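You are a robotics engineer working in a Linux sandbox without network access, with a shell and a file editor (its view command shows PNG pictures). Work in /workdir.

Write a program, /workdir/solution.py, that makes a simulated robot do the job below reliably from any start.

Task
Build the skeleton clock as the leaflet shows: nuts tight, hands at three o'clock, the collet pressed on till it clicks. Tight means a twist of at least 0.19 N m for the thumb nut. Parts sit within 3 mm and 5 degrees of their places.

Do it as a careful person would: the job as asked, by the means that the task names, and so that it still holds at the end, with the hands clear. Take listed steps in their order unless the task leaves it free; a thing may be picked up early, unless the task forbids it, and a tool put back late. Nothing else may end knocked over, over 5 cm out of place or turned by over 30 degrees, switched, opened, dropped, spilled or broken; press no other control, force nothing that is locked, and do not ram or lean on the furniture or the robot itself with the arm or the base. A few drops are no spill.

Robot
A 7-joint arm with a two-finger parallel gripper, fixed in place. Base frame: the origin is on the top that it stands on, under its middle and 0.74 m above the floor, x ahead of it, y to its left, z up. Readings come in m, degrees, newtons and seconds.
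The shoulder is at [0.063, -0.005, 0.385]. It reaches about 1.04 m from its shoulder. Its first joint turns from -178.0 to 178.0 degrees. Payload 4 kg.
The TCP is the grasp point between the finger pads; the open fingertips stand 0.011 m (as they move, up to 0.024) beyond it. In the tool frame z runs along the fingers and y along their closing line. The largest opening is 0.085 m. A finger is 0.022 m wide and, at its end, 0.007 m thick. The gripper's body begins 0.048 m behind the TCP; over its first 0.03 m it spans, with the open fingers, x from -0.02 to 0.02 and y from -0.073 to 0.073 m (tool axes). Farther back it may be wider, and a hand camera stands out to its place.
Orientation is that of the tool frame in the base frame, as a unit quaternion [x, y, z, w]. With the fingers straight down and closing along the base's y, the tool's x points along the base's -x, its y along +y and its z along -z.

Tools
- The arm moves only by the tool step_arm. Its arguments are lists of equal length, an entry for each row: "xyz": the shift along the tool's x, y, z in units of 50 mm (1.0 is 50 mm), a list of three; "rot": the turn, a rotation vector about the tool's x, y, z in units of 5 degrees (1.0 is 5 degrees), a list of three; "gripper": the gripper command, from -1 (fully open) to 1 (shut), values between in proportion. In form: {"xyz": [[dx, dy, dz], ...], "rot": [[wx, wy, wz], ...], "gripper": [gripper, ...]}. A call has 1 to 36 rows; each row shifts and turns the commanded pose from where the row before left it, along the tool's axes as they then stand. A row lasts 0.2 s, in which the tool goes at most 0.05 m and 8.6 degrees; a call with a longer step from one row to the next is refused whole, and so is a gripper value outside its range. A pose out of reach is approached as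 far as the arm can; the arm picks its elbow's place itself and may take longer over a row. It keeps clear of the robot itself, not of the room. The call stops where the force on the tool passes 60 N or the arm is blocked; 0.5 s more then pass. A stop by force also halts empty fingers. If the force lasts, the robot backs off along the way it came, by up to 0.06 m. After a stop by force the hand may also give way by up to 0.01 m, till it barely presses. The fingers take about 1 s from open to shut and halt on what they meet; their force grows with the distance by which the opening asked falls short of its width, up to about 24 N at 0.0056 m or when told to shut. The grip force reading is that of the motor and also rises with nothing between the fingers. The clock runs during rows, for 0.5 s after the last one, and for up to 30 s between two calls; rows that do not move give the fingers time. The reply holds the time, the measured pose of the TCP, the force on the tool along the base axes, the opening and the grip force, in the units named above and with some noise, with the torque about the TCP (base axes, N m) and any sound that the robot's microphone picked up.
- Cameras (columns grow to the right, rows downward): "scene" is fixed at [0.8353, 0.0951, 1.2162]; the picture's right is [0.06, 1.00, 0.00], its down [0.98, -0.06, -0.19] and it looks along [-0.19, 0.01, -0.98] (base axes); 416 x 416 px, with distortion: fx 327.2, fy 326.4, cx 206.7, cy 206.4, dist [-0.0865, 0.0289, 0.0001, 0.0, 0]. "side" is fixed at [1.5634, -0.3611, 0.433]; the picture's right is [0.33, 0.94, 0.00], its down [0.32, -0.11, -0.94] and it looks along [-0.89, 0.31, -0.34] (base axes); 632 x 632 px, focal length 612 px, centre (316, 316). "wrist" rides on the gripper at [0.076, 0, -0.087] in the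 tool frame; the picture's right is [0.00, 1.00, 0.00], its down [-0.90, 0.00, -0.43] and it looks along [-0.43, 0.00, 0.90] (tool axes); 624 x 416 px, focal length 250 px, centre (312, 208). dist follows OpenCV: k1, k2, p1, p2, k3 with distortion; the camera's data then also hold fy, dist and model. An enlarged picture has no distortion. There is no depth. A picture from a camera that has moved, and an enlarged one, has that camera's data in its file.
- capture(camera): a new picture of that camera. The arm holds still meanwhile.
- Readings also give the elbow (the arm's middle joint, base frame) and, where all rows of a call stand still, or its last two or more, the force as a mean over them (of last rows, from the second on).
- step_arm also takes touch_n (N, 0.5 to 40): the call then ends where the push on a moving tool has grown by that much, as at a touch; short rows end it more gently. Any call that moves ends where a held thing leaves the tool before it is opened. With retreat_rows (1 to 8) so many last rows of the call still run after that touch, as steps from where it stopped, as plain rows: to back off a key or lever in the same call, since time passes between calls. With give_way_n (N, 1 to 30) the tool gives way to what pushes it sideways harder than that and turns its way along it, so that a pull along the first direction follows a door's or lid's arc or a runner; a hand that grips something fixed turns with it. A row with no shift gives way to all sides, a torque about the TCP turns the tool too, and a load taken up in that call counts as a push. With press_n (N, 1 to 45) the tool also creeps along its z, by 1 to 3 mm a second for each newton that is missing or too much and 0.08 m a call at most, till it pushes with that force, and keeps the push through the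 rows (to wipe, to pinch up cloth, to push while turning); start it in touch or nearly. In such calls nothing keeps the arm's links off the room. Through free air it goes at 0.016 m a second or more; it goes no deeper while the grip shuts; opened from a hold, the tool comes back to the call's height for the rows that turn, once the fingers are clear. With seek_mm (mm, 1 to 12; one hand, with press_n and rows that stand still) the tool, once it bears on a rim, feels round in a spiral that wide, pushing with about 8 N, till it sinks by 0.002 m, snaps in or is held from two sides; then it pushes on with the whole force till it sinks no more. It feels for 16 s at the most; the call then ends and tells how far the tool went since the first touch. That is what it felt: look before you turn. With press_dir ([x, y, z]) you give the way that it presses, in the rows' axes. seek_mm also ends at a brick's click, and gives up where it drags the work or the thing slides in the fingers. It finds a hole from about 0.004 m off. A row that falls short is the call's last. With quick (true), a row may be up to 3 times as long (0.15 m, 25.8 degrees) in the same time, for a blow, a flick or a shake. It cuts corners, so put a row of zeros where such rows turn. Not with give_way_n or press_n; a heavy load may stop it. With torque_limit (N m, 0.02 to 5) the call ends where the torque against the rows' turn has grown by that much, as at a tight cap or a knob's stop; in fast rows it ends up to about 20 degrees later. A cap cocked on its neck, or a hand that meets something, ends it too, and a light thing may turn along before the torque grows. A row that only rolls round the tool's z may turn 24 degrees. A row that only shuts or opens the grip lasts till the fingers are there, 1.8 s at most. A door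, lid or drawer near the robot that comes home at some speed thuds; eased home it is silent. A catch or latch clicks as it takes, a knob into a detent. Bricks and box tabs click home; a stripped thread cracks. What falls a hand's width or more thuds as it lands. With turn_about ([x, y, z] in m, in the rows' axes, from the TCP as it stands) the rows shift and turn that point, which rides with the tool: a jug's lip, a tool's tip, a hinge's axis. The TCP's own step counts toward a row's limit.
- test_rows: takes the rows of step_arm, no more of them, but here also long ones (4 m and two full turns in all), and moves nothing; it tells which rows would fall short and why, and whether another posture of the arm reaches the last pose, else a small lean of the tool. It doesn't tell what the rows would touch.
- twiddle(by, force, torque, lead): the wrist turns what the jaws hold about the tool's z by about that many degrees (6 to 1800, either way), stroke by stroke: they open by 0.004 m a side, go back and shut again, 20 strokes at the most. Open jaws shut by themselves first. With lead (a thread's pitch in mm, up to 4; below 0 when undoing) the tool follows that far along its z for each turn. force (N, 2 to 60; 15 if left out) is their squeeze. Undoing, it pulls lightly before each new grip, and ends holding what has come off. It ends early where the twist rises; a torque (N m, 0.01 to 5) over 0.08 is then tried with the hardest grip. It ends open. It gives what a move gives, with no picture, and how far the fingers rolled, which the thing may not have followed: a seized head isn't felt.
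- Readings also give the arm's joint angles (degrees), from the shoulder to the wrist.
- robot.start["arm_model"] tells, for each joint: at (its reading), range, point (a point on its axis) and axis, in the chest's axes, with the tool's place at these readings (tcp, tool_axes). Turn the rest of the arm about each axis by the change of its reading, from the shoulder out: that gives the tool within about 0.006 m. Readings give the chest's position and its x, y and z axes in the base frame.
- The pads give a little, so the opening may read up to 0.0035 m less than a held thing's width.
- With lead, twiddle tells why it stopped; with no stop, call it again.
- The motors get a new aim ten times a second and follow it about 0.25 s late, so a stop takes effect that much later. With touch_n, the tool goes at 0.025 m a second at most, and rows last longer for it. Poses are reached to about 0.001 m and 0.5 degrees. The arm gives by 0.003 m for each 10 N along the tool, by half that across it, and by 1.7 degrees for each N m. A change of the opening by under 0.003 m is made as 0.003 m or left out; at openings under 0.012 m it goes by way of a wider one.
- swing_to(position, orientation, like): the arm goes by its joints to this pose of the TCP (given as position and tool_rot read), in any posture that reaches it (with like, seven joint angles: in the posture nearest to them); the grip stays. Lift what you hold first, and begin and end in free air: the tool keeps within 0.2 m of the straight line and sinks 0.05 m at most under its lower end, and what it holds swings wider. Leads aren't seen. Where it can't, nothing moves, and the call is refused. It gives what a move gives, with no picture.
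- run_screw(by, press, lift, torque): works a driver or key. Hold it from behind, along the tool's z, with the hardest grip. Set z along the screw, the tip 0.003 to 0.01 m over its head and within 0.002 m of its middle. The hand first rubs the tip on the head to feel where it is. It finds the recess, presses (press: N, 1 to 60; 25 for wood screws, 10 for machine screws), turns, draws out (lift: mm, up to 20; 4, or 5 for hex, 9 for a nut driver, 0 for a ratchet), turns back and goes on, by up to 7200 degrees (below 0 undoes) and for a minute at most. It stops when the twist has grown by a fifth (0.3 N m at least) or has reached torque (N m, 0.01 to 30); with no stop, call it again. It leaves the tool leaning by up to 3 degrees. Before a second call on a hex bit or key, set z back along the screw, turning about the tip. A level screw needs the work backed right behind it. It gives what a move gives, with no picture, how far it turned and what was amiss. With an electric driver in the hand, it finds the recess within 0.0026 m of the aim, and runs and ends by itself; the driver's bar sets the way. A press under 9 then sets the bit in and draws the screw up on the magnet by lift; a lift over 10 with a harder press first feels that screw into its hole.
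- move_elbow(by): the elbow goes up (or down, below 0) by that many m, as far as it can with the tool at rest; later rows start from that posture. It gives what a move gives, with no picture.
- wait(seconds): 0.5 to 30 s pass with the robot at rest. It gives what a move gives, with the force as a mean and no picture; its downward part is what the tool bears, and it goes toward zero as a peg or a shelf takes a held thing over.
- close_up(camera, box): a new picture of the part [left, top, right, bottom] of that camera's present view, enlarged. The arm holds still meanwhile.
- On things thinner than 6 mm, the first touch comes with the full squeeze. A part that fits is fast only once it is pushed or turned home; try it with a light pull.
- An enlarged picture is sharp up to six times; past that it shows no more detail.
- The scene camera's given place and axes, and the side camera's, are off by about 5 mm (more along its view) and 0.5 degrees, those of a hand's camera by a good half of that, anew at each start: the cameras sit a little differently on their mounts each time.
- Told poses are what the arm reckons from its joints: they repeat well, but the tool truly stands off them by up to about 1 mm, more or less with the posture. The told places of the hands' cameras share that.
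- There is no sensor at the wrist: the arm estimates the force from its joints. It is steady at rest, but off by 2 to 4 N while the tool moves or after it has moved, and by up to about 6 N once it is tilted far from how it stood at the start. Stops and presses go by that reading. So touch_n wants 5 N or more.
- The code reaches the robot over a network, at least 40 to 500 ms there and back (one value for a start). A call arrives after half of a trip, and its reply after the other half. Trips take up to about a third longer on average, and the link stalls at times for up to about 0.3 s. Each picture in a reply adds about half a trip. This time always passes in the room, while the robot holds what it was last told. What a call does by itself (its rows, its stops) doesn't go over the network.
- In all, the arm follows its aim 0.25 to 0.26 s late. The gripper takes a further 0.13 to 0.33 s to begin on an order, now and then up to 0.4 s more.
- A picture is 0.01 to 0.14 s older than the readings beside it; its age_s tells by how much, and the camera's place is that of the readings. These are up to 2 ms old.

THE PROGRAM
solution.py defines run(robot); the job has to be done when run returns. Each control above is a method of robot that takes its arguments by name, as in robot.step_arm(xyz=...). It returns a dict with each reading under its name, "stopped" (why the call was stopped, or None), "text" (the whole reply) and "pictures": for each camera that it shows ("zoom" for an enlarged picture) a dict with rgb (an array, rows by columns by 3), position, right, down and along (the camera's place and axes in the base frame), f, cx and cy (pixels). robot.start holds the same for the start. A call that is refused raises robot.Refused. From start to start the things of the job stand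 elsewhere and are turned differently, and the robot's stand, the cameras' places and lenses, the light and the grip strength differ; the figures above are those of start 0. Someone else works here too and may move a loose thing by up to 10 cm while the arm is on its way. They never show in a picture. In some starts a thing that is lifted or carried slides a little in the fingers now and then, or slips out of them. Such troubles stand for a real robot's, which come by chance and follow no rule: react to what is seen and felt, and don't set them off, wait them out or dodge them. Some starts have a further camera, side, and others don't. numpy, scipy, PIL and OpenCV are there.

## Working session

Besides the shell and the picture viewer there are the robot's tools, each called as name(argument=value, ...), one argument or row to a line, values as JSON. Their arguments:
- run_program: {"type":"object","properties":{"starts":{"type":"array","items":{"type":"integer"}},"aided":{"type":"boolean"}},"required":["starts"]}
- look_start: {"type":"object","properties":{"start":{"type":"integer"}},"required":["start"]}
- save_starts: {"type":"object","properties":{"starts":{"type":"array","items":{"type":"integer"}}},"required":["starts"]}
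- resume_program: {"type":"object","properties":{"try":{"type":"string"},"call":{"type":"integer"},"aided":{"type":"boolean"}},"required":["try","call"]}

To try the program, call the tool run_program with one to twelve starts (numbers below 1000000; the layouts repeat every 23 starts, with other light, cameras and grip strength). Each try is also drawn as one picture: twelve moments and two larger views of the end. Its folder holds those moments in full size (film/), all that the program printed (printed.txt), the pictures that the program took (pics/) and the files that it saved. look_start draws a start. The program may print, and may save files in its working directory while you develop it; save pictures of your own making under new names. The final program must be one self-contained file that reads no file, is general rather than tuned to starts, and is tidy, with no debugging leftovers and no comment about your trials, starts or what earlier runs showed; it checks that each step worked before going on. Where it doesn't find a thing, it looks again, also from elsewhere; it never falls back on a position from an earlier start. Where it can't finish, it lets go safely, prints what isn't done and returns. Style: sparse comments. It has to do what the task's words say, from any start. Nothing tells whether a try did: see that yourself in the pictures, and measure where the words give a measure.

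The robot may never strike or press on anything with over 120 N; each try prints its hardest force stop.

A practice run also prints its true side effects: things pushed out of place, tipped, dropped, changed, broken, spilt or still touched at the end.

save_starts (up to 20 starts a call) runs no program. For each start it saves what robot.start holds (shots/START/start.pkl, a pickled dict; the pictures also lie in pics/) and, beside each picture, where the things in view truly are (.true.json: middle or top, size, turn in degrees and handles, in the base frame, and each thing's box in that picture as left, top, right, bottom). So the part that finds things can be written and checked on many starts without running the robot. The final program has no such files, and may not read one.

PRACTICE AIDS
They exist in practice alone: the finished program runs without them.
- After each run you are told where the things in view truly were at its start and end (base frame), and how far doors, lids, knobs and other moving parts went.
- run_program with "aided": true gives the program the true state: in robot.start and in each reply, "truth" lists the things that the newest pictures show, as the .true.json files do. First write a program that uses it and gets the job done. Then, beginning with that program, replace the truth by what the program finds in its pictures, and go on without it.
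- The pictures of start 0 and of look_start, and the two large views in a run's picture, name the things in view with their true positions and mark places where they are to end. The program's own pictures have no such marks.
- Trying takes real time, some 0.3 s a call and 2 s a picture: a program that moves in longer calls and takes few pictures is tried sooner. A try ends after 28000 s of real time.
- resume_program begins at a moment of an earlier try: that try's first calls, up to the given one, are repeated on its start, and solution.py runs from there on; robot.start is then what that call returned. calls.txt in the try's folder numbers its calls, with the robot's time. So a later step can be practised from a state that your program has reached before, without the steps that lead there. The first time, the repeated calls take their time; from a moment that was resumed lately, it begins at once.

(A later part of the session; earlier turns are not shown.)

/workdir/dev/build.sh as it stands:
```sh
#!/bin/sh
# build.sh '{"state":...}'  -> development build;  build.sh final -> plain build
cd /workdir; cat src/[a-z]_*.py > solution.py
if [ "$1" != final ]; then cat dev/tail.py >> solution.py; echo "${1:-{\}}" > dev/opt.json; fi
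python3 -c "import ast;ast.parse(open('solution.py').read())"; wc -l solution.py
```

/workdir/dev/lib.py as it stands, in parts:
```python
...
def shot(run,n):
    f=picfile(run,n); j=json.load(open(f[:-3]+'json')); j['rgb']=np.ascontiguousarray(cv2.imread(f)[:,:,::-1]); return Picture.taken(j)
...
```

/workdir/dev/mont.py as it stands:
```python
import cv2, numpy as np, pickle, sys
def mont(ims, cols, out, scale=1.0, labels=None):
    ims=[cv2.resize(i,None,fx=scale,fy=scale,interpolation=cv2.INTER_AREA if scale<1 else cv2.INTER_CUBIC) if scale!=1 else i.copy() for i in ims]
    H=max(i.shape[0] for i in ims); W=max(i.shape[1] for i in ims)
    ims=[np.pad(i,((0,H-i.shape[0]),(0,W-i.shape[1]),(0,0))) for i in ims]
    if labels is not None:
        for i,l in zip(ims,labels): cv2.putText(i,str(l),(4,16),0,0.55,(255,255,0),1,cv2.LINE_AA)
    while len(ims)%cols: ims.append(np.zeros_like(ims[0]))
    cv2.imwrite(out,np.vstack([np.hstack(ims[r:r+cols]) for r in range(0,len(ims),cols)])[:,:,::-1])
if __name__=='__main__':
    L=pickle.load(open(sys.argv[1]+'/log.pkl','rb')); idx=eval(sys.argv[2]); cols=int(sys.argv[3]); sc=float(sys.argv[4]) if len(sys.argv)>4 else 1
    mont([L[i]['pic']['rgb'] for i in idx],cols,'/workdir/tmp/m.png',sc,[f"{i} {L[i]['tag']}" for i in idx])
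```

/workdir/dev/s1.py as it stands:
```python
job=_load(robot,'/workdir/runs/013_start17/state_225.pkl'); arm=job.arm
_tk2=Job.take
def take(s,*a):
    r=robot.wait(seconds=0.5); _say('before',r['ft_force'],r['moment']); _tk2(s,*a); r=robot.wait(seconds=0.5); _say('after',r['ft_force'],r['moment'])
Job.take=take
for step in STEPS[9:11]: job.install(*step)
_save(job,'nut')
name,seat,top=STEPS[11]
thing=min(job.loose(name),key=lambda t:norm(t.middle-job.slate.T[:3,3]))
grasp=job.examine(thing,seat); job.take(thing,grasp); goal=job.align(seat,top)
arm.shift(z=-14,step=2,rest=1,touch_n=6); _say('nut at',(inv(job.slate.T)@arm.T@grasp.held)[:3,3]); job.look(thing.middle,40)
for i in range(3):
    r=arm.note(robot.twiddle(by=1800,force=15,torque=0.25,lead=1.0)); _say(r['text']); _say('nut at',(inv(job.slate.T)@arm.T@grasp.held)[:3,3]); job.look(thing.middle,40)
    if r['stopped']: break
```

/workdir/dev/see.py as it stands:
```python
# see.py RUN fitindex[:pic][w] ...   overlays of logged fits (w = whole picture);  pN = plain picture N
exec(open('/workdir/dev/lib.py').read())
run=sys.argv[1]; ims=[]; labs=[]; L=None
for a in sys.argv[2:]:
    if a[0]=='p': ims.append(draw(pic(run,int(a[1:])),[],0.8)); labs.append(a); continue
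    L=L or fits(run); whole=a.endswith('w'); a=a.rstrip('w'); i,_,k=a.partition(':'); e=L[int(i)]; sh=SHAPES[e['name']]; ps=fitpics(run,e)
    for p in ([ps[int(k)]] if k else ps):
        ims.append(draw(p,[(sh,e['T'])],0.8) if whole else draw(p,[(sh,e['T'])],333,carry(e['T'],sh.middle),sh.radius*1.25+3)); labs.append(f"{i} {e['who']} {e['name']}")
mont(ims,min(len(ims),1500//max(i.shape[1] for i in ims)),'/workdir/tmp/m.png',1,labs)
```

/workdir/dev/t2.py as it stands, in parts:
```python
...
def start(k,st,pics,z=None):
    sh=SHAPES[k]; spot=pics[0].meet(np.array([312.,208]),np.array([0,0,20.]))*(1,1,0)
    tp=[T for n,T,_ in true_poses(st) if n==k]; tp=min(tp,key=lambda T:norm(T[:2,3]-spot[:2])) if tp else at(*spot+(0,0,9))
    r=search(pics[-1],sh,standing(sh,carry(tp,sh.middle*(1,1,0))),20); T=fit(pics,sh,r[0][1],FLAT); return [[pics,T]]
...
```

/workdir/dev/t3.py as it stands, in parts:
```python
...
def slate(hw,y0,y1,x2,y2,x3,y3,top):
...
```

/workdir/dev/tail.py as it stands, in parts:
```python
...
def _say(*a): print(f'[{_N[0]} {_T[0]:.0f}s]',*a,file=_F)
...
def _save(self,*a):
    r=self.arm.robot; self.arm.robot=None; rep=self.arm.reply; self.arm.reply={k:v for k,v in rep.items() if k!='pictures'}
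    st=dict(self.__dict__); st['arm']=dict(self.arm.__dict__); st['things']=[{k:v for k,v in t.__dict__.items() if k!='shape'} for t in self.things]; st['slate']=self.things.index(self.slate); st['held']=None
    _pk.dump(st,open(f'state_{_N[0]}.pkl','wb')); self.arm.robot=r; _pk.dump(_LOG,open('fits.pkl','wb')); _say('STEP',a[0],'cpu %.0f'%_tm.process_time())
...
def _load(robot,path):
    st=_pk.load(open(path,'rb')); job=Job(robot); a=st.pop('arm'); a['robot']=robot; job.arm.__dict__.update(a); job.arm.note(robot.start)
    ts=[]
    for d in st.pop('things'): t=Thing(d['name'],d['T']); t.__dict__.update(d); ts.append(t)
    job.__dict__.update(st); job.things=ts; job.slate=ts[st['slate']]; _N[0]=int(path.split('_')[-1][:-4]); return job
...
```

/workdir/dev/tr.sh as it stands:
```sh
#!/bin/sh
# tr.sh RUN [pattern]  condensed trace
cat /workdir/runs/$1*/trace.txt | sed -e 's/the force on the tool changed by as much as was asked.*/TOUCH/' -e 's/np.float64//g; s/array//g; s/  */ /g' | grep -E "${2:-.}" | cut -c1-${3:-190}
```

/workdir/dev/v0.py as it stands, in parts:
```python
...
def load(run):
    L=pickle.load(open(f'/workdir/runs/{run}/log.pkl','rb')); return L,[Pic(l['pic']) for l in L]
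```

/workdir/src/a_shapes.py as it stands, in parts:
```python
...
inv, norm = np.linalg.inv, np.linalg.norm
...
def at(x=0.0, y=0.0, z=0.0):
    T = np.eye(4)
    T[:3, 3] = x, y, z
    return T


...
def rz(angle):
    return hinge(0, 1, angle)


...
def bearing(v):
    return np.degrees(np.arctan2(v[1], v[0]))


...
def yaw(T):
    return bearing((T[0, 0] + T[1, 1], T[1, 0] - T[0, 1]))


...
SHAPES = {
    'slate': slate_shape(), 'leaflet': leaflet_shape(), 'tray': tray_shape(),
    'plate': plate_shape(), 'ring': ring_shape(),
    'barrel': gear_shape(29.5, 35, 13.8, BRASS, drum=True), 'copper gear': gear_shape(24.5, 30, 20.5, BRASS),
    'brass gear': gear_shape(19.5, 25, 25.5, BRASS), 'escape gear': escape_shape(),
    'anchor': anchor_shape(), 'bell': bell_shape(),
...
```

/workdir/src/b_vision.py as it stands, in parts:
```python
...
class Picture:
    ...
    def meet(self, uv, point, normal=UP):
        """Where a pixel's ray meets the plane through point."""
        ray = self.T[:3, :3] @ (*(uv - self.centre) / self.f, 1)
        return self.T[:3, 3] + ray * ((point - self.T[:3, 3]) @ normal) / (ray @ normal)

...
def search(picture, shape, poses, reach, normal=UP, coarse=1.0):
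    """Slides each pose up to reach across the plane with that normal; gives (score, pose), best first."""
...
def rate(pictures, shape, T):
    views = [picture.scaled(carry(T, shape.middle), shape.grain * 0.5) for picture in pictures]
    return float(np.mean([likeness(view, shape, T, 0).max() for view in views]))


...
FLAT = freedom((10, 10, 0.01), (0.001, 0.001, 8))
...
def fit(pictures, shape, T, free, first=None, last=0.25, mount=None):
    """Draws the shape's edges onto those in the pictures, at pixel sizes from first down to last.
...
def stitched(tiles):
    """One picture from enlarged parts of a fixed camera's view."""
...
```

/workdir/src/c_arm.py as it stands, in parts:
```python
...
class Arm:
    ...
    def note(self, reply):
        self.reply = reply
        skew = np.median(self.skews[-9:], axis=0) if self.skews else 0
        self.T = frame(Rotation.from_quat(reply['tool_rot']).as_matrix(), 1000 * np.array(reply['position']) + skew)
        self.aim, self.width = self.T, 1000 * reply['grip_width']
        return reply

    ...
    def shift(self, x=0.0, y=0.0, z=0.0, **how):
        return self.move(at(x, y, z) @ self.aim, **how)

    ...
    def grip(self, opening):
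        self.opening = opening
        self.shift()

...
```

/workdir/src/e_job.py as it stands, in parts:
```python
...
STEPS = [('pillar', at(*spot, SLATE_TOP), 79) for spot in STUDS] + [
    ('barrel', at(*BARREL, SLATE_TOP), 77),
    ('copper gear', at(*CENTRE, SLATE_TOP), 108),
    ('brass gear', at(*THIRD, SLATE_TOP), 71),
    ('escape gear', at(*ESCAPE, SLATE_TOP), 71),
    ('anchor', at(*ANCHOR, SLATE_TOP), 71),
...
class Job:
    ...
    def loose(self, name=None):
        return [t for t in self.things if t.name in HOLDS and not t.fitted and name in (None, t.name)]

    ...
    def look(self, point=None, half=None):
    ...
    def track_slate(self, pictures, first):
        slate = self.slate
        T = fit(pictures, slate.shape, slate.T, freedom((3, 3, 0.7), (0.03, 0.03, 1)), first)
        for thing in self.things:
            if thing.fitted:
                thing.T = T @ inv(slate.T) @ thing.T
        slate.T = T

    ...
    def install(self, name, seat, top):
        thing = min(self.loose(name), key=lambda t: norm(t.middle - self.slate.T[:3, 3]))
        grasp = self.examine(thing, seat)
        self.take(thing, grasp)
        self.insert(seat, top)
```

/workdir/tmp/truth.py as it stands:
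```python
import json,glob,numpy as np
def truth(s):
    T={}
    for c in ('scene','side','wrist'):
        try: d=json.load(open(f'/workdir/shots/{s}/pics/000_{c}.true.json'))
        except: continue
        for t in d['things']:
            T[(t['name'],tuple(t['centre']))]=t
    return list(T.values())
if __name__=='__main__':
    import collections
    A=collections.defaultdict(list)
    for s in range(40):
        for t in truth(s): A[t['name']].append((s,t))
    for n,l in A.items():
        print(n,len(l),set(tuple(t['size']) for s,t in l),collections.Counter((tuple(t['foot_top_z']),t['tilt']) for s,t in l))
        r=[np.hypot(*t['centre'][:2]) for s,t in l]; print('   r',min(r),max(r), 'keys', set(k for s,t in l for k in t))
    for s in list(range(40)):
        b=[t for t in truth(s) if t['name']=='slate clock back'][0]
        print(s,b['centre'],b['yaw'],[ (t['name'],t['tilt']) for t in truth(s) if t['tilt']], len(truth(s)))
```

View /workdir/tmp/m.png

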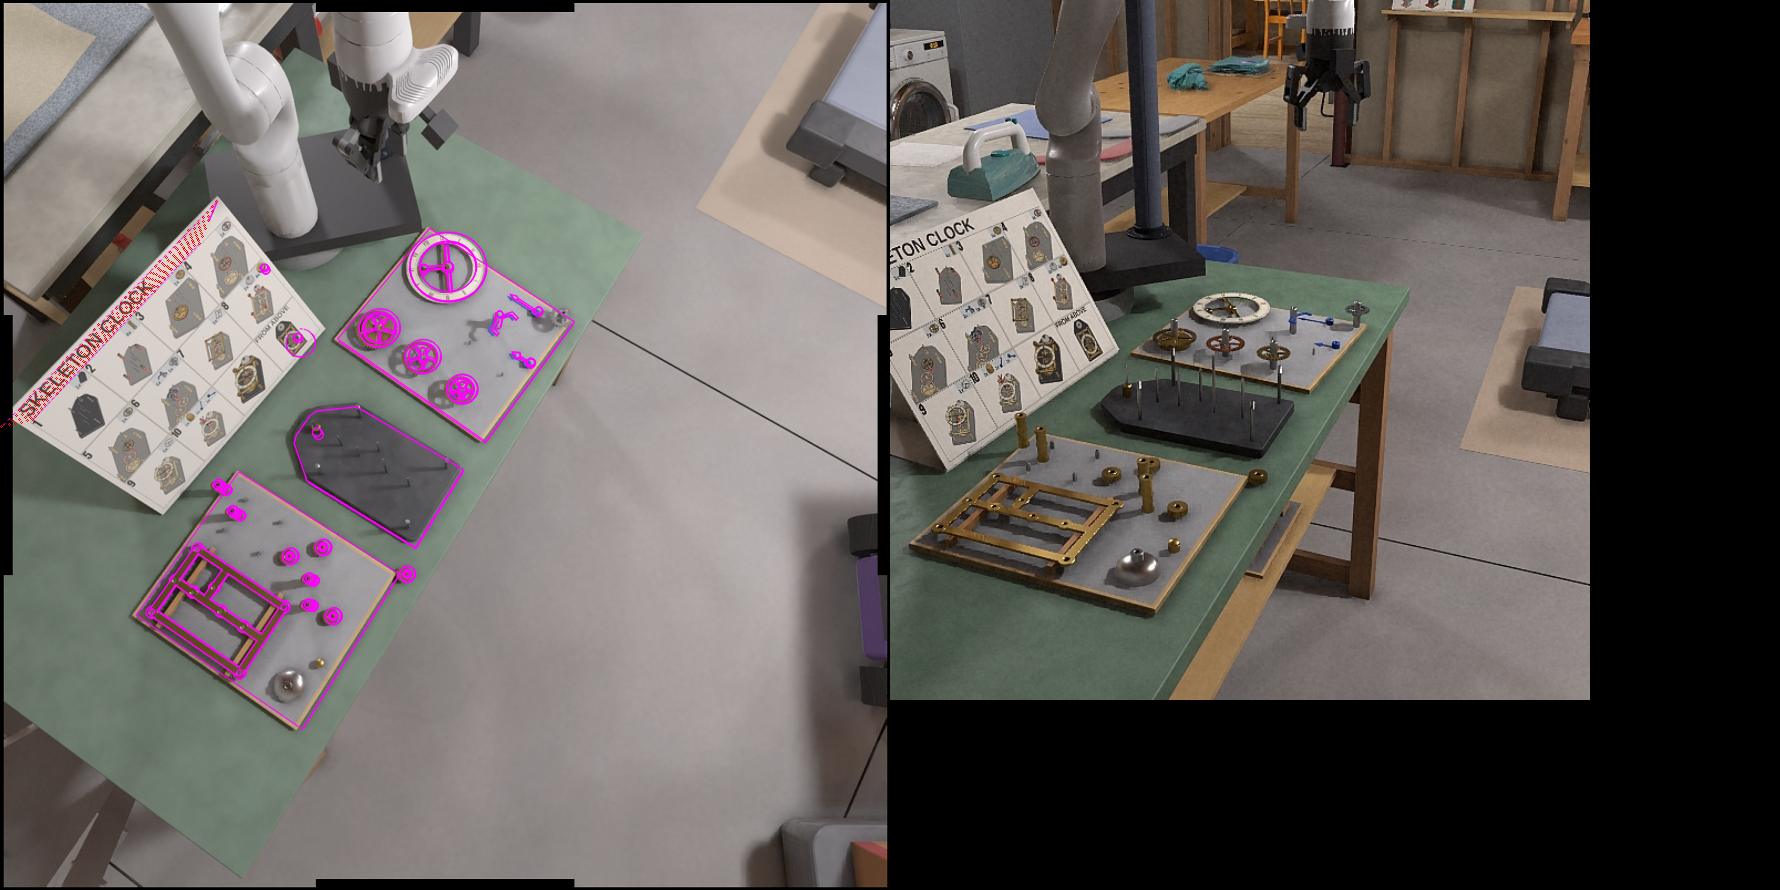

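```bash
cd /workdir; cat > tmp/x.py <<'E'
exec(open('/workdir/dev/lib.py').read())
W=stitched([shot('011',n) for n in range(5,14)])
st=pickle.load(open('runs/014_start17/state_247.pkl','rb')); sl=st['things'][st['slate']]['T']
sh=SHAPES['leaflet']; T=fit([W],sh,search(W,sh,[sl@at(0,270)@rz(a) for a in range(-30,31,5)],120)[0][1],FLAT,12,3); print(rate([W],sh,T),(inv(sl)@T)[:3,3],yaw(inv(sl)@T))
for t in st['things']:
    if t['name']=='leaflet': t['T']=T
    if t['name']=='bell': t['T']=at(816,-146,9); t['doubt']=5
    if t['name']=='collet': t['T']=at(*W.meet(np.array([320,663])/.75,np.array([0,0,15.]))[:2],9); print(t['T'][:3,3])
pickle.dump(st,open('tmp/state_247.pkl','wb'))
E
python3 tmp/x.py; sed -i 's|runs/013_start17/state_225|tmp/state_247|; s/STEPS\[9:11\]/STEPS[10:11]/; /_tk2/d; /^def take/d; /^Job.take/d' dev/s1.py; cat dev/s1.py | head -4;  dev/build.sh '{"script":"/workdir/dev/s1.py"}'
```

```text
1.2892706394195557 [-35.05 267.44  -0.01] -5.66036962077144
[787.03 -94.12   9.  ]
job=_load(robot,'/workdir/tmp/state_247.pkl'); arm=job.arm
for step in STEPS[10:11]: job.install(*step)
_save(job,'nut')
name,seat,top=STEPS[11]
1315 solution.py
```

resume_program(
  try="014_start17",
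  call=247,
)

```text
start 17: the program ran to its end; ended at 658 s after 51 calls; force stops 0; side effects: none; picture: runs/015_start17/film.png
truly, at the start (base frame, m): slate clock back middle [0.494, 0.042, 0.054], turned 136.0 degrees; clock pillar middle [0.489, -0.203, 0.033], turned -171.0 degrees; clock pillar middle [0.705, -0.097, 0.033], turned -138.0 degrees; clock pillar middle [0.537, -0.187, 0.033], turned -175.0 degrees; clock pillar middle [0.667, -0.088, 0.033], turned 142.0 degrees; spring barrel middle [0.265, 0.101, 0.033], turned 131.0 degrees; large copper gear middle [0.337, 0.164, 0.033], turned 131.0 degrees; small brass gear middle [0.411, 0.215, 0.033], turned 131.0 degrees; steel escape gear middle [0.32, 0.421, 0.033], turned -11.0 degrees; pallet anchor middle [0.307, 0.31, 0.033], turned 117.0 degrees; pierced clock plate middle [0.68, -0.237, 0.023], turned 135.0 degrees; clock bell middle [0.815, -0.146, 0.023], turned 135.0 degrees; chapter ring middle [0.172, 0.246, 0.015], turned -8.0 degrees; hour hand middle [0.372, 0.334, 0.014], turned 132.0 degrees; minute hand middle [0.271, 0.365, 0.014], turned 131.0 degrees; thumb nut middle [0.621, -0.117, 0.015], turned 121.0 degrees
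truly, at the end (base frame, m): slate clock back middle [0.494, 0.042, 0.054], turned 136.0 degrees; clock pillar middle [0.534, 0.166, 0.04], turned -110.0 degrees; clock pillar middle [0.415, 0.044, 0.04], turned -122.0 degrees; clock pillar middle [0.617, 0.085, 0.04], turned -159.0 degrees; clock pillar middle [0.498, -0.038, 0.04], turned 143.0 degrees; spring barrel middle [0.55, 0.1, 0.04], turned 135.0 degrees; large copper gear middle [0.519, 0.068, 0.04], turned 64.0 degrees; small brass gear middle [0.48, 0.063, 0.04], turned 135.0 degrees; steel escape gear middle [0.481, 0.029, 0.04], turned -9.0 degrees; pallet anchor middle [0.462, 0.009, 0.04], turned 135.0 degrees; pierced clock plate middle [0.516, 0.064, 0.066], turned 135.0 degrees; clock bell middle [0.421, -0.032, 0.05], turned 136.0 degrees; chapter ring middle [0.172, 0.246, 0.015], turned -8.0 degrees; hour hand middle [0.372, 0.334, 0.014], turned 132.0 degrees; minute hand middle [0.271, 0.365, 0.014], turned 131.0 degrees; thumb nut middle [0.621, -0.117, 0.015], turned 121.0 degrees
```

```bash
cd /workdir; dev/tr.sh 015 . 600| grep -v -E 'look p|^ File|^ [a-z~]|refresh|step_arm 3 ' | head -60
```

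```text
[247 0s] STEP bell cpu 1
[247 0s] grasp 0.1s cost 3.6 [-10.9 766.2 54.9 0. 10. ] -> [ -5.2 362.8 78.9 -4.7 10.1] hold at [ 0. -0. -3.] 
[248 416s] step_arm 14 [813.8 -58.2 121.8] F [ 1.1 -1.4 -0.1] w 60.0 [-2 72 9 34 -8 64 -4] 
[249 416s] grasp 0.1s cost 3.1 [-11. 768.8 54.9 0. 10. ] -> [ -5.2 362.8 78.9 -4.8 10.1] hold at [-0. 0. -3.] 
[250 419s] step_arm 8 [ 814.1 -146.5 87.9] F [ 0.8 -0.4 0.5] w 33.8 [-10 77 8 28 -8 65 3] 
[251 419s] fit triangulate bell #3 [ 818.8 -147. 9.5] yaw 0.0 lean 2.4 moved [1.3 0.7 0.8] 2.4 score 0.77 0.68
[251 419s] fit triangulate bell #4 [ 818.7 -146.8 10.6] yaw 0.0 lean 0.0 moved [-0.1 0.1 1.1] 0.0 score 0.77 0.63
[251 419s] grasp 0.1s cost 3.0 [-11. 769.1 56.5 0. 10. ] -> [ -5.2 362.8 78.9 -4.7 10.1] hold at [-0. -0. -3.] 
[255 425s] step_arm 4 {'touch_n': 9} [ 814.8 -145.8 56.5] F [ 0.8 -1.6 0.3] w 21.3 [-10 80 8 27 -8 63 2] 
[258 429s] step_arm 1 [ 814.1 -146.2 56.8] F [ 0.3 -0.9 0.1] w 13.7 [-10 80 8 28 -8 63 3] 
[260 435s] step_arm 18 [421.4 -30.7 174.7] F [ 0. -2. -1.] w 13.7 [ 0 25 6 130 -6 15 0] 
[261 435s] fit gauge bell #5 [424.8 -32. 128.8] yaw 0.6 lean 1.9 moved [-1. -0.5 0.4] 1.7 score 0.63
[261 435s] fit track_slate slate #6 [520.5 68.1 -0.2] yaw 136.0 lean 0.1 moved [-1.8 0.5 0.4] 0.1 score 0.69
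[262 437s] step_arm 7 [418.5 -31.3 118.2] F [ 0.9 -0.2 -0.7] w 13.7 [ -4 35 1 135 -7 -2 2] 
[264 437s] fit gauge bell #7 [424. -32.9 72.3] yaw 1.3 lean 1.1 moved [-0.1 -0. -0.2] 0.6 score 0.71
[264 437s] fit track_slate slate #8 [520.6 67.9 -0.1] yaw 136.1 lean 0.2 moved [ 0.1 -0.2 0.1] 0.1 score 0.70 0.76 0.41
[269 446s] step_arm 11 {'touch_n': 8} [419.6 -32.1 83.3] F [ 0.2 -1.7 1.7] w 13.7 [ -5 41 0 134 -7 -6 2] stopped in row 11: TOUCH
[269 446s] release at [ -0.5 139.9 37.9]
[270 447s] step_arm 1 [419.6 -32.1 83.3] F [ 0.5 -1.8 0.9] w 20.9 [ -5 41 0 134 -7 -6 2] 
[271 449s] step_arm 5 [419.6 -32.1 116.8] F [ 0.9 -1.9 -0.8] w 20.9 [ -4 35 1 134 -7 0 2] 
[272 449s] fit insert bell #9 [423.5 -33.4 37.1] yaw 1.2 lean 0.2 moved [-0.3 -0.1 -0.3] 0.4 score 0.82
[272 449s] seated ('bell', ([ -0.3, 140.2, 37.6]), (-134.9))
[272 449s] STEP nut cpu 2
[272 449s] grasp 0.6s cost 7.9 [ 6. 625.8 26.8 -45. 0. ] -> [ -4.9 441.4 94.4 -3.1 0.1] hold at [ 0. 0. -4.5] 
[273 453s] step_arm 11 [616.2 9.3 95.7] F [ 0.4 -0.5 0.8] w 60.0 [ 10 54 16 83 -19 45 -26] 
[274 453s] grasp 0.4s cost 9.2 [ 5.4 633. 26.8 -75. 0. ] -> [ -4.9 441.4 94.4 -3.6 0.1] hold at [-0. 0. -4.5] 
[275 456s] step_arm 10 [688.7 60.1 61.3] F [-0.3 -0.8 0.7] w 44.8 [ 16 66 24 63 -27 56 -59] 
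[276 456s] fit triangulate nut #12 [690.1 59.4 0.4] yaw 0.0 lean 0.5 moved [-0.2 -0.3 0.9] 0.5 score 0.77 1.01
[276 456s] fit triangulate nut #13 [690.1 59.3 0.5] yaw 0.0 lean 0.0 moved [-0. -0.1 0. ] 0.0 score 0.77 1.02
[276 456s] grasp 0.4s cost 8.7 [ 5.4 632.9 27.3 -75. 0. ] -> [ -4.9 441.4 94.4 -3.7 0.1] hold at [ 0. -0. -4.5] 
[280 463s] step_arm 5 {'touch_n': 9} [689. 59.7 27.5] F [ 1.1 -1.6 1.2] w 31.9 [ 15 70 23 62 -28 53 -59] 
[281 464s] step_arm 1 [688.9 59.8 27.5] F [ 0.7 -1.2 1.3] w 24.3 [ 15 70 23 62 -28 53 -60] 
[283 470s] step_arm 17 [498.2 -37.2 154.7] F [ 0.9 -1.5 -0.1] w 24.3 [ 1 38 9 107 -10 36 5] 
[284 470s] fit gauge nut #14 [499.5 -37.9 127.2] yaw 61.0 lean 0.6 moved [-0.1 -0.7 -0.2] 0.7 score 0.90
[284 470s] fit track_slate slate #15 [520.5 68. -0.1] yaw 136.2 lean 0.2 moved [-0.1 0.1 -0. ] 0.1 score 0.66
[285 472s] step_arm 6 [500. -36.7 110.7] F [ 0.4 -0.2 0.5] w 24.3 [ 0 43 8 107 -11 31 6] 
[287 472s] fit gauge nut #16 [500.5 -37.5 83.3] yaw 61.1 lean 0.8 moved [-0.1 0. -0. ] 1.0 score 0.87
[287 472s] fit track_slate slate #17 [520.4 67.4 0.1] yaw 136.3 lean 0.2 moved [-0.1 -0.6 0.2] 0.1 score 0.67 0.52 0.00
[291 478s] step_arm 9 {'touch_n': 6} [498.6 -37.3 101. ] F [ 0. -0.7 1.3] w 24.3 [ 0 44 7 108 -11 29 6] stopped in row 8: TOUCH
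[291 478s] nut at [-58.1 90.6 73.9]
[293 543s] twiddle 0 {'by': 1800, 'force': 15, 'torque': 0.25, 'lead': 1.0} [498.7 -37.1 98.2] F [ 0.3 -0.7 -0.5] w 37.6 [ 28 54 51 110 -60 47 -161] {'fingers rolled': 930.0, 'strokes': 6}
[293 543s] time_s: 542.9
position: [0.4987, -0.0371, 0.0982]
tool_rot: [0.332, 0.943, -0.001, 0.006]
ft_force: [0.3, -0.7, -0.5]
mean force: [0.22, -0.73, -0.54]
moment: [-0.01, 0.02, 0.05]
grip_width: 0.0376
grip_force: 0.1
joint angles: [27.7, 54.4, 51.0, 110.0, -60.1, 46.6, -161.2]
elbow: [0.3689, 0.153, 0.6261]
chest position: [-0.0002, -0.0, 0.385]
chest axes: [[1.0, 0.0, 0.0], [0.0, 1.0, 0.0], [0.0, 0.0, 1.0]]
fingers rolled: 930.0
strokes: 6
[293 543s] nut at [-57.6 89.3 71.1]
[295 603s] twiddle 0 {'by': 1800, 'force': 15, 'torque': 0.25, 'lead': 1.0} [498.6 -36.7 96.6] F [ 0.4 -0.8 0.4] w 37.6 [ 28 55 51 109 -59 47 -164] {'fingers rolled': 720.0, 'strokes': 5}
[295 603s] time_s: 603.4
position: [0.4986, -0.0367, 0.0966]
tool_rot: [0.336, 0.942, -0.008, 0.0]
```

```bash
cd /workdir; dev/tr.sh 015 . 400| grep -E 'twiddle|nut at|look p29' | tail -8; python3 dev/see.py 015 p292 p294 p296 p298 7 9
```

```text
[293 543s] nut at [-57.6 89.3 71.1]
[294 543s] look p294 f 665
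[295 603s] twiddle 0 {'by': 1800, 'force': 15, 'torque': 0.25, 'lead': 1.0} [498.6 -36.7 96.6] F [ 0.4 -0.8 0.4] w 37.6 [ 28 55 51 109 -59 47 -164] {'fingers rolled': 720.0, 'strokes': 5}
[295 603s] nut at [-57.1 89.5 69.6]
[296 603s] look p296 f 668
[297 658s] twiddle 0 {'by': 1800, 'force': 15, 'torque': 0.25, 'lead': 1.0} [499. -36.6 95.6] F [ 0. -0.9 0.3] w 37.2 [ 19 50 36 109 -47 38 -104] the twist at the wrist rose to the torque asked for {'fingers rolled': 502.0, 'strokes': 5}
[297 658s] nut at [-56.7 89.5 68.6]
[298 658s] look p298 f 672
```

View /workdir/tmp/m.png

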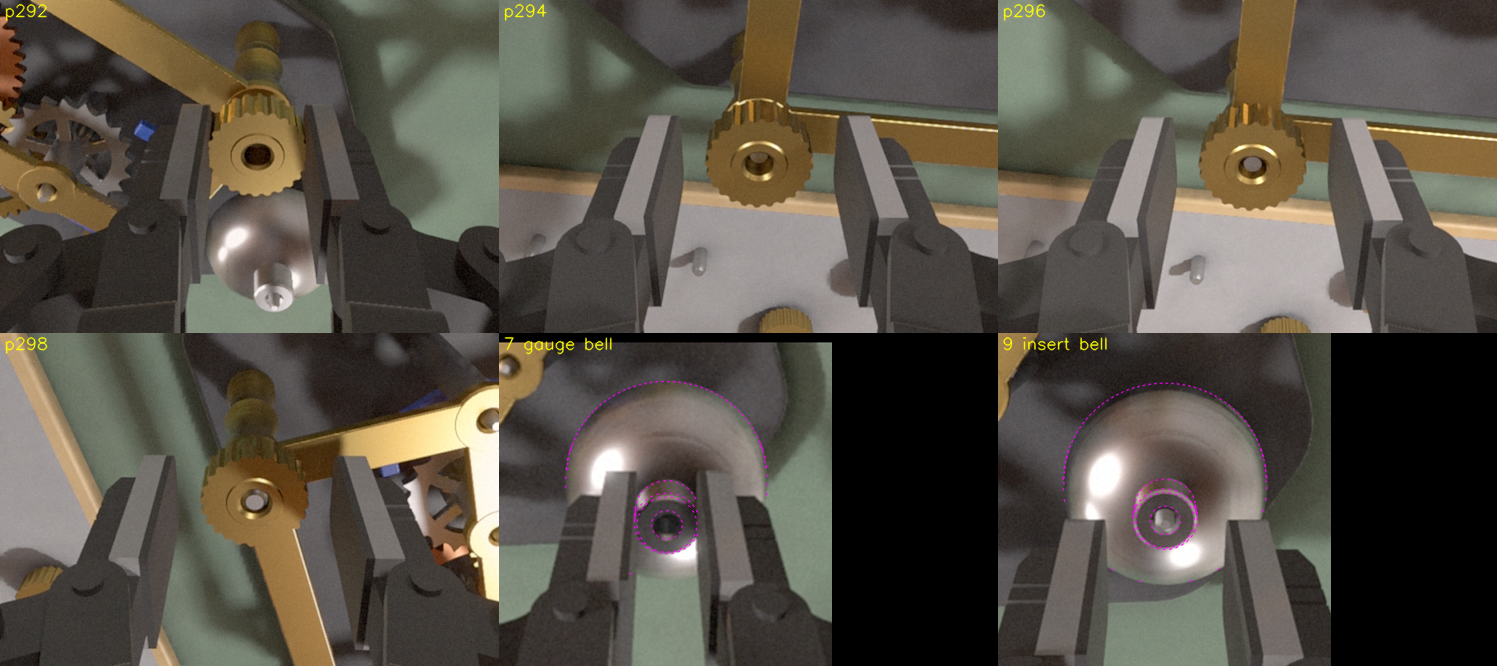

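```bash
cd /workdir; ls runs/015_start17 | grep state; cat > dev/s1.py <<'E'
job=_load(robot,'/workdir/runs/015_start17/state_272.pkl'); arm=job.arm; _N[0]=298
def w(tag):
    r=arm.note(robot.wait(seconds=0.5)); _say('M',tag,'mz %.3f'%r['moment'][2],'yaw %.1f'%bearing(arm.T[:2,0]),'gf',r['grip_force'])
w('open'); arm.grip(0); w('shut')
for i in range(14):
    robot.step_arm(xyz=[[0,0,0]]*2,rot=[[0,0,0.2]]*2,gripper=[1,1]); w(i)
arm.grip(35); w('open')
arm.shift(z=50); p=job.look(); job.track_slate([p],2.0)
_say(robot.move_elbow(by=0.2)['joint angles']); w('elbow')
thing=min(job.loose('nut'),key=lambda t:norm(t.middle-job.slate.T[:3,3])); thing.T=job.slate.T@STEPS[11][1]; thing.fitted=True
_save(job,'ring')
for step in STEPS[15:18]: job.install(*step)
_save(job,'collet')
E
dev/build.sh '{"script":"/workdir/dev/s1.py"}'
```

```text
state_247.pkl
state_272.pkl
1315 solution.py
```

resume_program(
  try="015_start17",
  call=298,
)

```text
start 17: the program ran to its end; ended at 743 s after 62 calls; force stops 0; side effects: none; picture: runs/016_start17/film.png
truly, at the start (base frame, m): slate clock back middle [0.494, 0.042, 0.054], turned 136.0 degrees; clock pillar middle [0.489, -0.203, 0.033], turned -171.0 degrees; clock pillar middle [0.705, -0.097, 0.033], turned -138.0 degrees; clock pillar middle [0.537, -0.187, 0.033], turned -175.0 degrees; clock pillar middle [0.667, -0.088, 0.033], turned 142.0 degrees; spring barrel middle [0.265, 0.101, 0.033], turned 131.0 degrees; large copper gear middle [0.337, 0.164, 0.033], turned 131.0 degrees; small brass gear middle [0.411, 0.215, 0.033], turned 131.0 degrees; steel escape gear middle [0.32, 0.421, 0.033], turned -11.0 degrees; pallet anchor middle [0.307, 0.31, 0.033], turned 117.0 degrees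; pierced clock plate middle [0.68, -0.237, 0.023], turned 135.0 degrees; clock bell middle [0.815, -0.146, 0.023], turned 135.0 degrees; chapter ring middle [0.172, 0.246, 0.015], turned -8.0 degrees; hour hand middle [0.372, 0.334, 0.014], turned 132.0 degrees; minute hand middle [0.271, 0.365, 0.014], turned 131.0 degrees; thumb nut middle [0.621, -0.117, 0.015], turned 121.0 degrees
truly, at the end (base frame, m): slate clock back middle [0.494, 0.042, 0.054], turned 135.0 degrees; clock pillar middle [0.534, 0.166, 0.04], turned -110.0 degrees; clock pillar middle [0.415, 0.044, 0.04], turned -122.0 degrees; clock pillar middle [0.617, 0.085, 0.04], turned -159.0 degrees; clock pillar middle [0.498, -0.037, 0.04], turned 143.0 degrees; spring barrel middle [0.55, 0.1, 0.04], turned 135.0 degrees; large copper gear middle [0.519, 0.068, 0.04], turned 64.0 degrees; small brass gear middle [0.48, 0.063, 0.04], turned 135.0 degrees; steel escape gear middle [0.481, 0.029, 0.04], turned -9.0 degrees; pallet anchor middle [0.462, 0.009, 0.04], turned 135.0 degrees; pierced clock plate middle [0.516, 0.064, 0.066], turned 135.0 degrees; clock bell middle [0.421, -0.032, 0.05], turned 136.0 degrees; chapter ring middle [0.52, 0.071, 0.109], turned 137.0 degrees; hour hand middle [0.372, 0.334, 0.014], turned 132.0 degrees; minute hand middle [0.271, 0.365, 0.014], turned 131.0 degrees; thumb nut middle [0.621, -0.117, 0.015], turned 121.0 degrees
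se_grasp(thing, seat)
  File "solution.py", line 1274, in g
    t0=_tm.process_time(); r=f(self,*a,**k)
                             ~^^^^^^^^^^^^^
  File "solution.py", line 1130, in choose_grasp
    raise Setback(f'no way to take the {thing.name}')
<run_path>.Setback: no way to take the hour hand
```

```bash
cd /workdir; dev/tr.sh 016 '\] M |STEP|grasp|seated|release|SETB|gauge|touch|track|move_el|Error' 170
```

```text
[299 660s] M open mz -0.070 yaw -150.1 gf 0.2
[301 662s] M shut mz -0.170 yaw -150.1 gf 43.7
[303 665s] M 0 mz 0.000 yaw -152.0 gf 43.7
[305 667s] M 1 mz 0.250 yaw -153.9 gf 43.7
[307 669s] M 2 mz 0.010 yaw -155.9 gf 43.7
[309 671s] M 3 mz 0.130 yaw -158.0 gf 43.8
[311 674s] M 4 mz 0.070 yaw -160.2 gf 43.7
[313 676s] M 5 mz 0.190 yaw -161.9 gf 44.3
[315 678s] M 6 mz 0.170 yaw -163.9 gf 43.6
[317 680s] M 7 mz 0.280 yaw -165.9 gf 44.1
[319 683s] M 8 mz 0.180 yaw -167.9 gf 43.7
[321 685s] M 9 mz 0.160 yaw -170.1 gf 43.7
[323 687s] M 10 mz 0.060 yaw -171.9 gf 43.8
[325 689s] M 11 mz 0.230 yaw -173.8 gf 43.7
[327 692s] M 12 mz 0.350 yaw -175.6 gf 43.4
[329 694s] M 13 mz 0.270 yaw -177.7 gf 43.7
[331 696s] M open mz 0.020 yaw -178.1 gf 0.0
[333 697s] fit track_slate slate #0 [519.7 68.1 -0.3] yaw 136.0 lean 0.2 moved [-0.9 0.2 -0.2] 0.1 score 0.74
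[334 700s] move_elbow 0 {'by': 0.2} [498.7 -37.1 145.5] F [-0.5 0.1 -1. ] w 35.0 [ 10 40 22 107 -23 37 -153] {'out of reach, approached as far as the arm can': 'row 1'}
[335 701s] M elbow mz -0.030 yaw -178.1 gf 0.1
[335 701s] STEP ring cpu 1
[335 701s] STEP ring cpu 1
[335 701s] grasp 0.3s cost 19.7 [ 62.6 277.3 37.6 -70.2 -5. ] -> [ 10.9 449.8 96.3 125.1 -5. ] hold at [-0. -0. -4.5] 
[338 710s] grasp 0.2s cost 16.2 [ 60.4 279. 37.7 -67.7 0. ] -> [ 10.7 450.8 96.4 125.3 0. ] hold at [-0. -0. -4.5] 
[340 713s] grasp 0.2s cost 16.5 [ 60.4 278.4 37.4 -67.7 0. ] -> [ 10.7 450.8 96.4 125.3 0. ] hold at [-0. 0. -4.5] 
[345 720s] step_arm 4 {'touch_n': 9} [196.5 242.4 37.5] F [ 0.3 -0.6 0.5] w 13.7 [ 65 49 5 138 28 -9 -96] 
[349 730s] fit gauge ring #5 [520.3 68.4 127.4] yaw 135.4 lean 0.4 moved [0.6 0.4 0.1] 0.9 score 0.71
[349 730s] fit track_slate slate #6 [520.5 68.5 0. ] yaw 136.5 lean 0.2 moved [0.8 0.4 0.3] 0.5 score 0.80
[352 732s] fit gauge ring #7 [520.7 68.8 113.7] yaw 137.4 lean 0.3 moved [ 0.1 0.1 -0.1] 0.9 score 0.75
[352 732s] fit track_slate slate #8 [520.9 68.3 0.2] yaw 136.4 lean 0.1 moved [ 0.4 -0.2 0.1] 0.1 score 0.77 0.74 0.59
[357 740s] step_arm 13 {'touch_n': 8} [505.1 88.2 122.4] F [ 1.1 -0.2 -1.3] w 6.1 [-23 59 -57 104 61 54 74] stopped in row 7: TOUCH
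[357 740s] release at [ 1.1 -5.4 93.5]
[360 743s] seated ('plate', ([-0.3, -0. , 64.8]), (-0.0))
[360 743s] STEP hour hand cpu 3
[360 743s] SETBACK no way to take the hour hand
 grasp = self.examine(thing, seat)
 grasp = self.choose_grasp(thing, seat)
 File "solution.py", line 1130, in choose_grasp
```

```bash
cd /workdir; dev/tr.sh 016 'step_arm|move_el' 150 | tail -19; python3 - <<'E'
import pickle,numpy as np
s=pickle.load(open('/workdir/shots/17/start.pkl','rb')); np.set_printoptions(precision=3,suppress=True)
for j in s['arm_model']['joints'] if 'joints' in s['arm_model'] else s['arm_model']: print(j)
E
```

```text
[336 709s] step_arm 36 [183.3 333.3 107.1] F [ 0.7 -1.5 1.1] w 60.8 [ 52 41 -18 122 19 22 -92] 
[337 710s] step_arm 1 [183.5 333.4 107.4] F [ 0.8 -1.5 1.1] w 60.8 [ 52 40 -18 122 19 22 -92] 
[339 713s] step_arm 8 [197.1 242.6 69.7] F [-0.3 -1.7 0.2] w 25.5 [ 60 43 0 138 25 -1 -92] 
[341 715s] step_arm 3 [196. 242.6 50.3] F [ 0.7 -1.4 0.2] w 13.7 [ 63 47 4 139 24 -6 -92] 
[342 716s] step_arm 3 [196.6 243.1 50.2] F [ 0.9 -1.1 0.4] w 13.7 [ 62 47 3 138 24 -5 -92] 
[343 717s] step_arm 3 [196.5 243.1 50.2] F [ 0.8 -1. 0.4] w 13.7 [ 62 47 3 138 24 -5 -92] 
[344 719s] step_arm 3 [196.5 242.6 50.2] F [ 0.5 -0.4 0.6] w 13.7 [ 63 47 3 138 24 -6 -92] 
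[345 720s] step_arm 4 {'touch_n': 9} [196.5 242.4 37.5] F [ 0.3 -0.6 0.5] w 13.7 [ 65 49 5 138 28 -9 -96] 
[346 722s] step_arm 1 [196.4 242.2 37.5] F [ 0.3 -0.5 0.4] w 6.1 [ 65 49 6 138 28 -9 -96] 
[347 723s] step_arm 3 [196.7 242.4 59.8] F [ 1.2 -0.3 -1.6] w 6.1 [ 63 45 3 139 28 -4 -95] 
[348 730s] step_arm 33 [502.4 84.4 156.1] F [-1. -0.3 -0.2] w 6.5 [-24 55 -59 103 56 58 77] 
[350 732s] step_arm 4 [502.4 83.9 142.3] F [0.4 0. 1.9] w 6.5 [-24 57 -58 103 58 56 78] 
[353 734s] step_arm 3 [502.9 84.7 141.8] F [0.6 0.5 4.6] w 6.5 [-23 56 -58 103 58 56 76] 
[354 735s] step_arm 3 [503.4 84.9 141.6] F [0.5 0.8 6.4] w 6.5 [-23 56 -58 103 58 56 76] 
[355 736s] step_arm 3 [503.4 84.8 141.5] F [1.3 1.6 6.8] w 6.5 [-24 56 -58 103 58 56 76] 
[356 738s] step_arm 3 [503.7 84.8 141.4] F [0.9 1.6 8.7] w 6.5 [-24 56 -58 103 58 56 76] 
[357 740s] step_arm 13 {'touch_n': 8} [505.1 88.2 122.4] F [ 1.1 -0.2 -1.3] w 6.1 [-23 59 -57 104 61 54 74] stopped in row 7: TOUCH
[358 741s] step_arm 1 [505. 88.2 122.4] F [-0.2 -0.5 -0.3] w 14.1 [-23 59 -57 104 61 54 74] 
[359 743s] step_arm 5 [505.5 87.8 155.4] F [ 0.3 -0.8 -1. ] w 14.1 [-24 56 -60 103 57 57 77] 
at
range
point
axis
slides
tcp
tool_axes
```

```bash
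cd /workdir; dev/tr.sh 016 'fit .* ring' 150; python3 dev/see.py 016 3 7w p360; python3 - <<'E'
import pickle,numpy as np,cv2,glob
s=pickle.load(open('/workdir/shots/17/start.pkl','rb')); np.set_printoptions(precision=3,suppress=True)
m=s['arm_model']
for k in m: print(k,np.array(m[k]).tolist())
a=cv2.imread('/workdir/tmp/m.png'); f=cv2.imread('/workdir/runs/016_start17/film.png')[-520:]; f=cv2.resize(f,None,fx=a.shape[1]/f.shape[1],fy=a.shape[1]/f.shape[1]); cv2.imwrite('/workdir/tmp/m.png',np.vstack([a,f]))
E
```

```text
[338 710s] fit refresh ring #2 [175. 245.5 9. ] yaw -7.3 lean 0.0 moved [ 0.5 -0. -0. ] 2.5 score 1.20
[340 713s] fit triangulate ring #3 [174.6 245.1 8.8] yaw -7.3 lean 0.3 moved [-0.5 -0.4 -0.2] 0.3 score 1.20 1.19
[340 713s] fit triangulate ring #4 [174.5 245.1 8.7] yaw -7.3 lean 0.0 moved [-0. -0. -0.1] 0.0 score 1.20 1.19
[349 730s] fit gauge ring #5 [520.3 68.4 127.4] yaw 135.4 lean 0.4 moved [0.6 0.4 0.1] 0.9 score 0.71
[352 732s] fit gauge ring #7 [520.7 68.8 113.7] yaw 137.4 lean 0.3 moved [ 0.1 0.1 -0.1] 0.9 score 0.75
[360 743s] fit insert ring #9 [524. 73. 93.5] yaw 137.4 lean 1.1 moved [ 0.3 0.1 -0.2] 0.7 score 0.80
at [59.82, 18.74, -2.65, 92.17, 0.95, 69.0, 117.22]
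range [[-175.0, 175.0], [-126.0, 126.0], [-175.0, 175.0], [2.0, 145.0], [-175.0, 175.0], [-117.0, 117.0], [-175.0, 175.0]]
point [[0.06, 0.0, -0.1283], [0.0646, -0.0027, 0.0], [0.1041, 0.0525, 0.1993], [0.1325, 0.1139, 0.3986], [0.2163, 0.2898, 0.3244], [0.2616, 0.3778, 0.2866], [0.2617, 0.3781, 0.1191]]
axis [[0.0, 0.0, 1.0], [-0.8644, 0.5028, 0.0], [-0.1615, -0.2778, -0.947], [-0.8855, 0.4644, 0.0148], [-0.4293, -0.8298, 0.3565], [-0.8883, 0.4592, -0.0007], [-0.0015, -0.0013, 1.0]]
slides [False, False, False, False, False, False, False]
tcp [0.2619, 0.3783, -0.0229]
tool_axes [[-1.0, 0.002, -0.0015], [0.002, 1.0, 0.0013], [0.0015, 0.0013, -1.0]]
```

View /workdir/tmp/m.png

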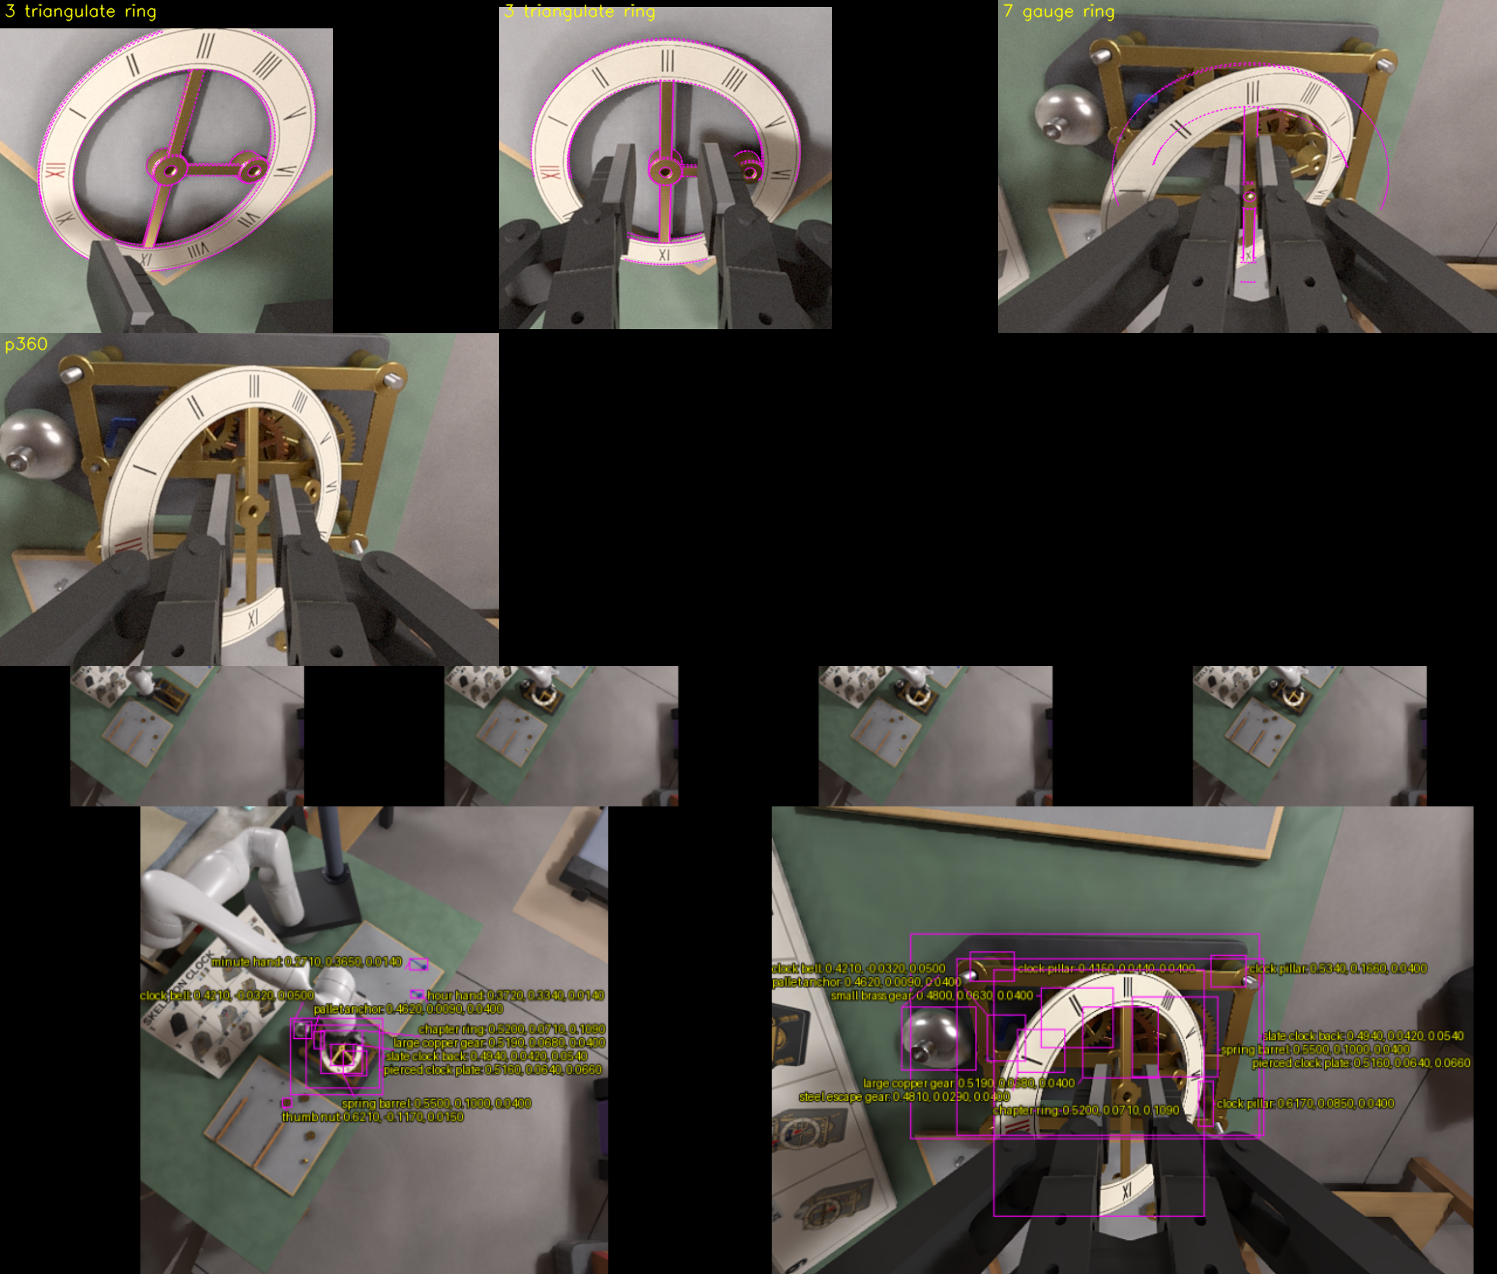

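```bash
cd /workdir; cat > dev/s1.py <<'E'
job=_load(robot,'/workdir/runs/016_start17/state_335.pkl'); arm=job.arm; _N[0]=347; arm.opening=0
arm.look()
for i in range(5):
    arm.shift(z=20,step=10,rest=3); arm.look()
E
dev/build.sh '{"script":"/workdir/dev/s1.py"}'
```

```text
1315 solution.py
```

resume_program(
  try="016_start17",
  call=347,
)

```text
start 17: the program ran to its end; ended at 734 s after 11 calls; force stops 0; side effects: skel dial is still touched; picture: runs/017_start17/film.png
truly, at the start (base frame, m): slate clock back middle [0.494, 0.042, 0.054], turned 136.0 degrees; clock pillar middle [0.489, -0.203, 0.033], turned -171.0 degrees; clock pillar middle [0.705, -0.097, 0.033], turned -138.0 degrees; clock pillar middle [0.537, -0.187, 0.033], turned -175.0 degrees; clock pillar middle [0.667, -0.088, 0.033], turned 142.0 degrees; spring barrel middle [0.265, 0.101, 0.033], turned 131.0 degrees; large copper gear middle [0.337, 0.164, 0.033], turned 131.0 degrees; small brass gear middle [0.411, 0.215, 0.033], turned 131.0 degrees; steel escape gear middle [0.32, 0.421, 0.033], turned -11.0 degrees; pallet anchor middle [0.307, 0.31, 0.033], turned 117.0 degrees; pierced clock plate middle [0.68, -0.237, 0.023], turned 135.0 degrees; clock bell middle [0.815, -0.146, 0.023], turned 135.0 degrees; chapter ring middle [0.172, 0.246, 0.015], turned -8.0 degrees; hour hand middle [0.372, 0.334, 0.014], turned 132.0 degrees; minute hand middle [0.271, 0.365, 0.014], turned 131.0 degrees; thumb nut middle [0.621, -0.117, 0.015], turned 121.0 degrees
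truly, at the end (base frame, m): slate clock back middle [0.494, 0.042, 0.054], turned 135.0 degrees; clock pillar middle [0.534, 0.166, 0.04], turned -110.0 degrees; clock pillar middle [0.415, 0.044, 0.04], turned -122.0 degrees; clock pillar middle [0.617, 0.085, 0.04], turned -159.0 degrees; clock pillar middle [0.498, -0.037, 0.04], turned 143.0 degrees; spring barrel middle [0.55, 0.1, 0.04], turned 135.0 degrees; large copper gear middle [0.519, 0.068, 0.04], turned 64.0 degrees; small brass gear middle [0.48, 0.063, 0.04], turned 135.0 degrees; steel escape gear middle [0.481, 0.029, 0.04], turned -9.0 degrees; pallet anchor middle [0.462, 0.009, 0.04], turned 135.0 degrees; pierced clock plate middle [0.516, 0.064, 0.066], turned 135.0 degrees; clock bell middle [0.421, -0.032, 0.05], turned 136.0 degrees; chapter ring middle [0.173, 0.247, 0.134], turned -7.0 degrees; hour hand middle [0.372, 0.334, 0.014], turned 132.0 degrees; minute hand middle [0.271, 0.365, 0.014], turned 131.0 degrees; thumb nut middle [0.621, -0.117, 0.015], turned 121.0 degrees
```

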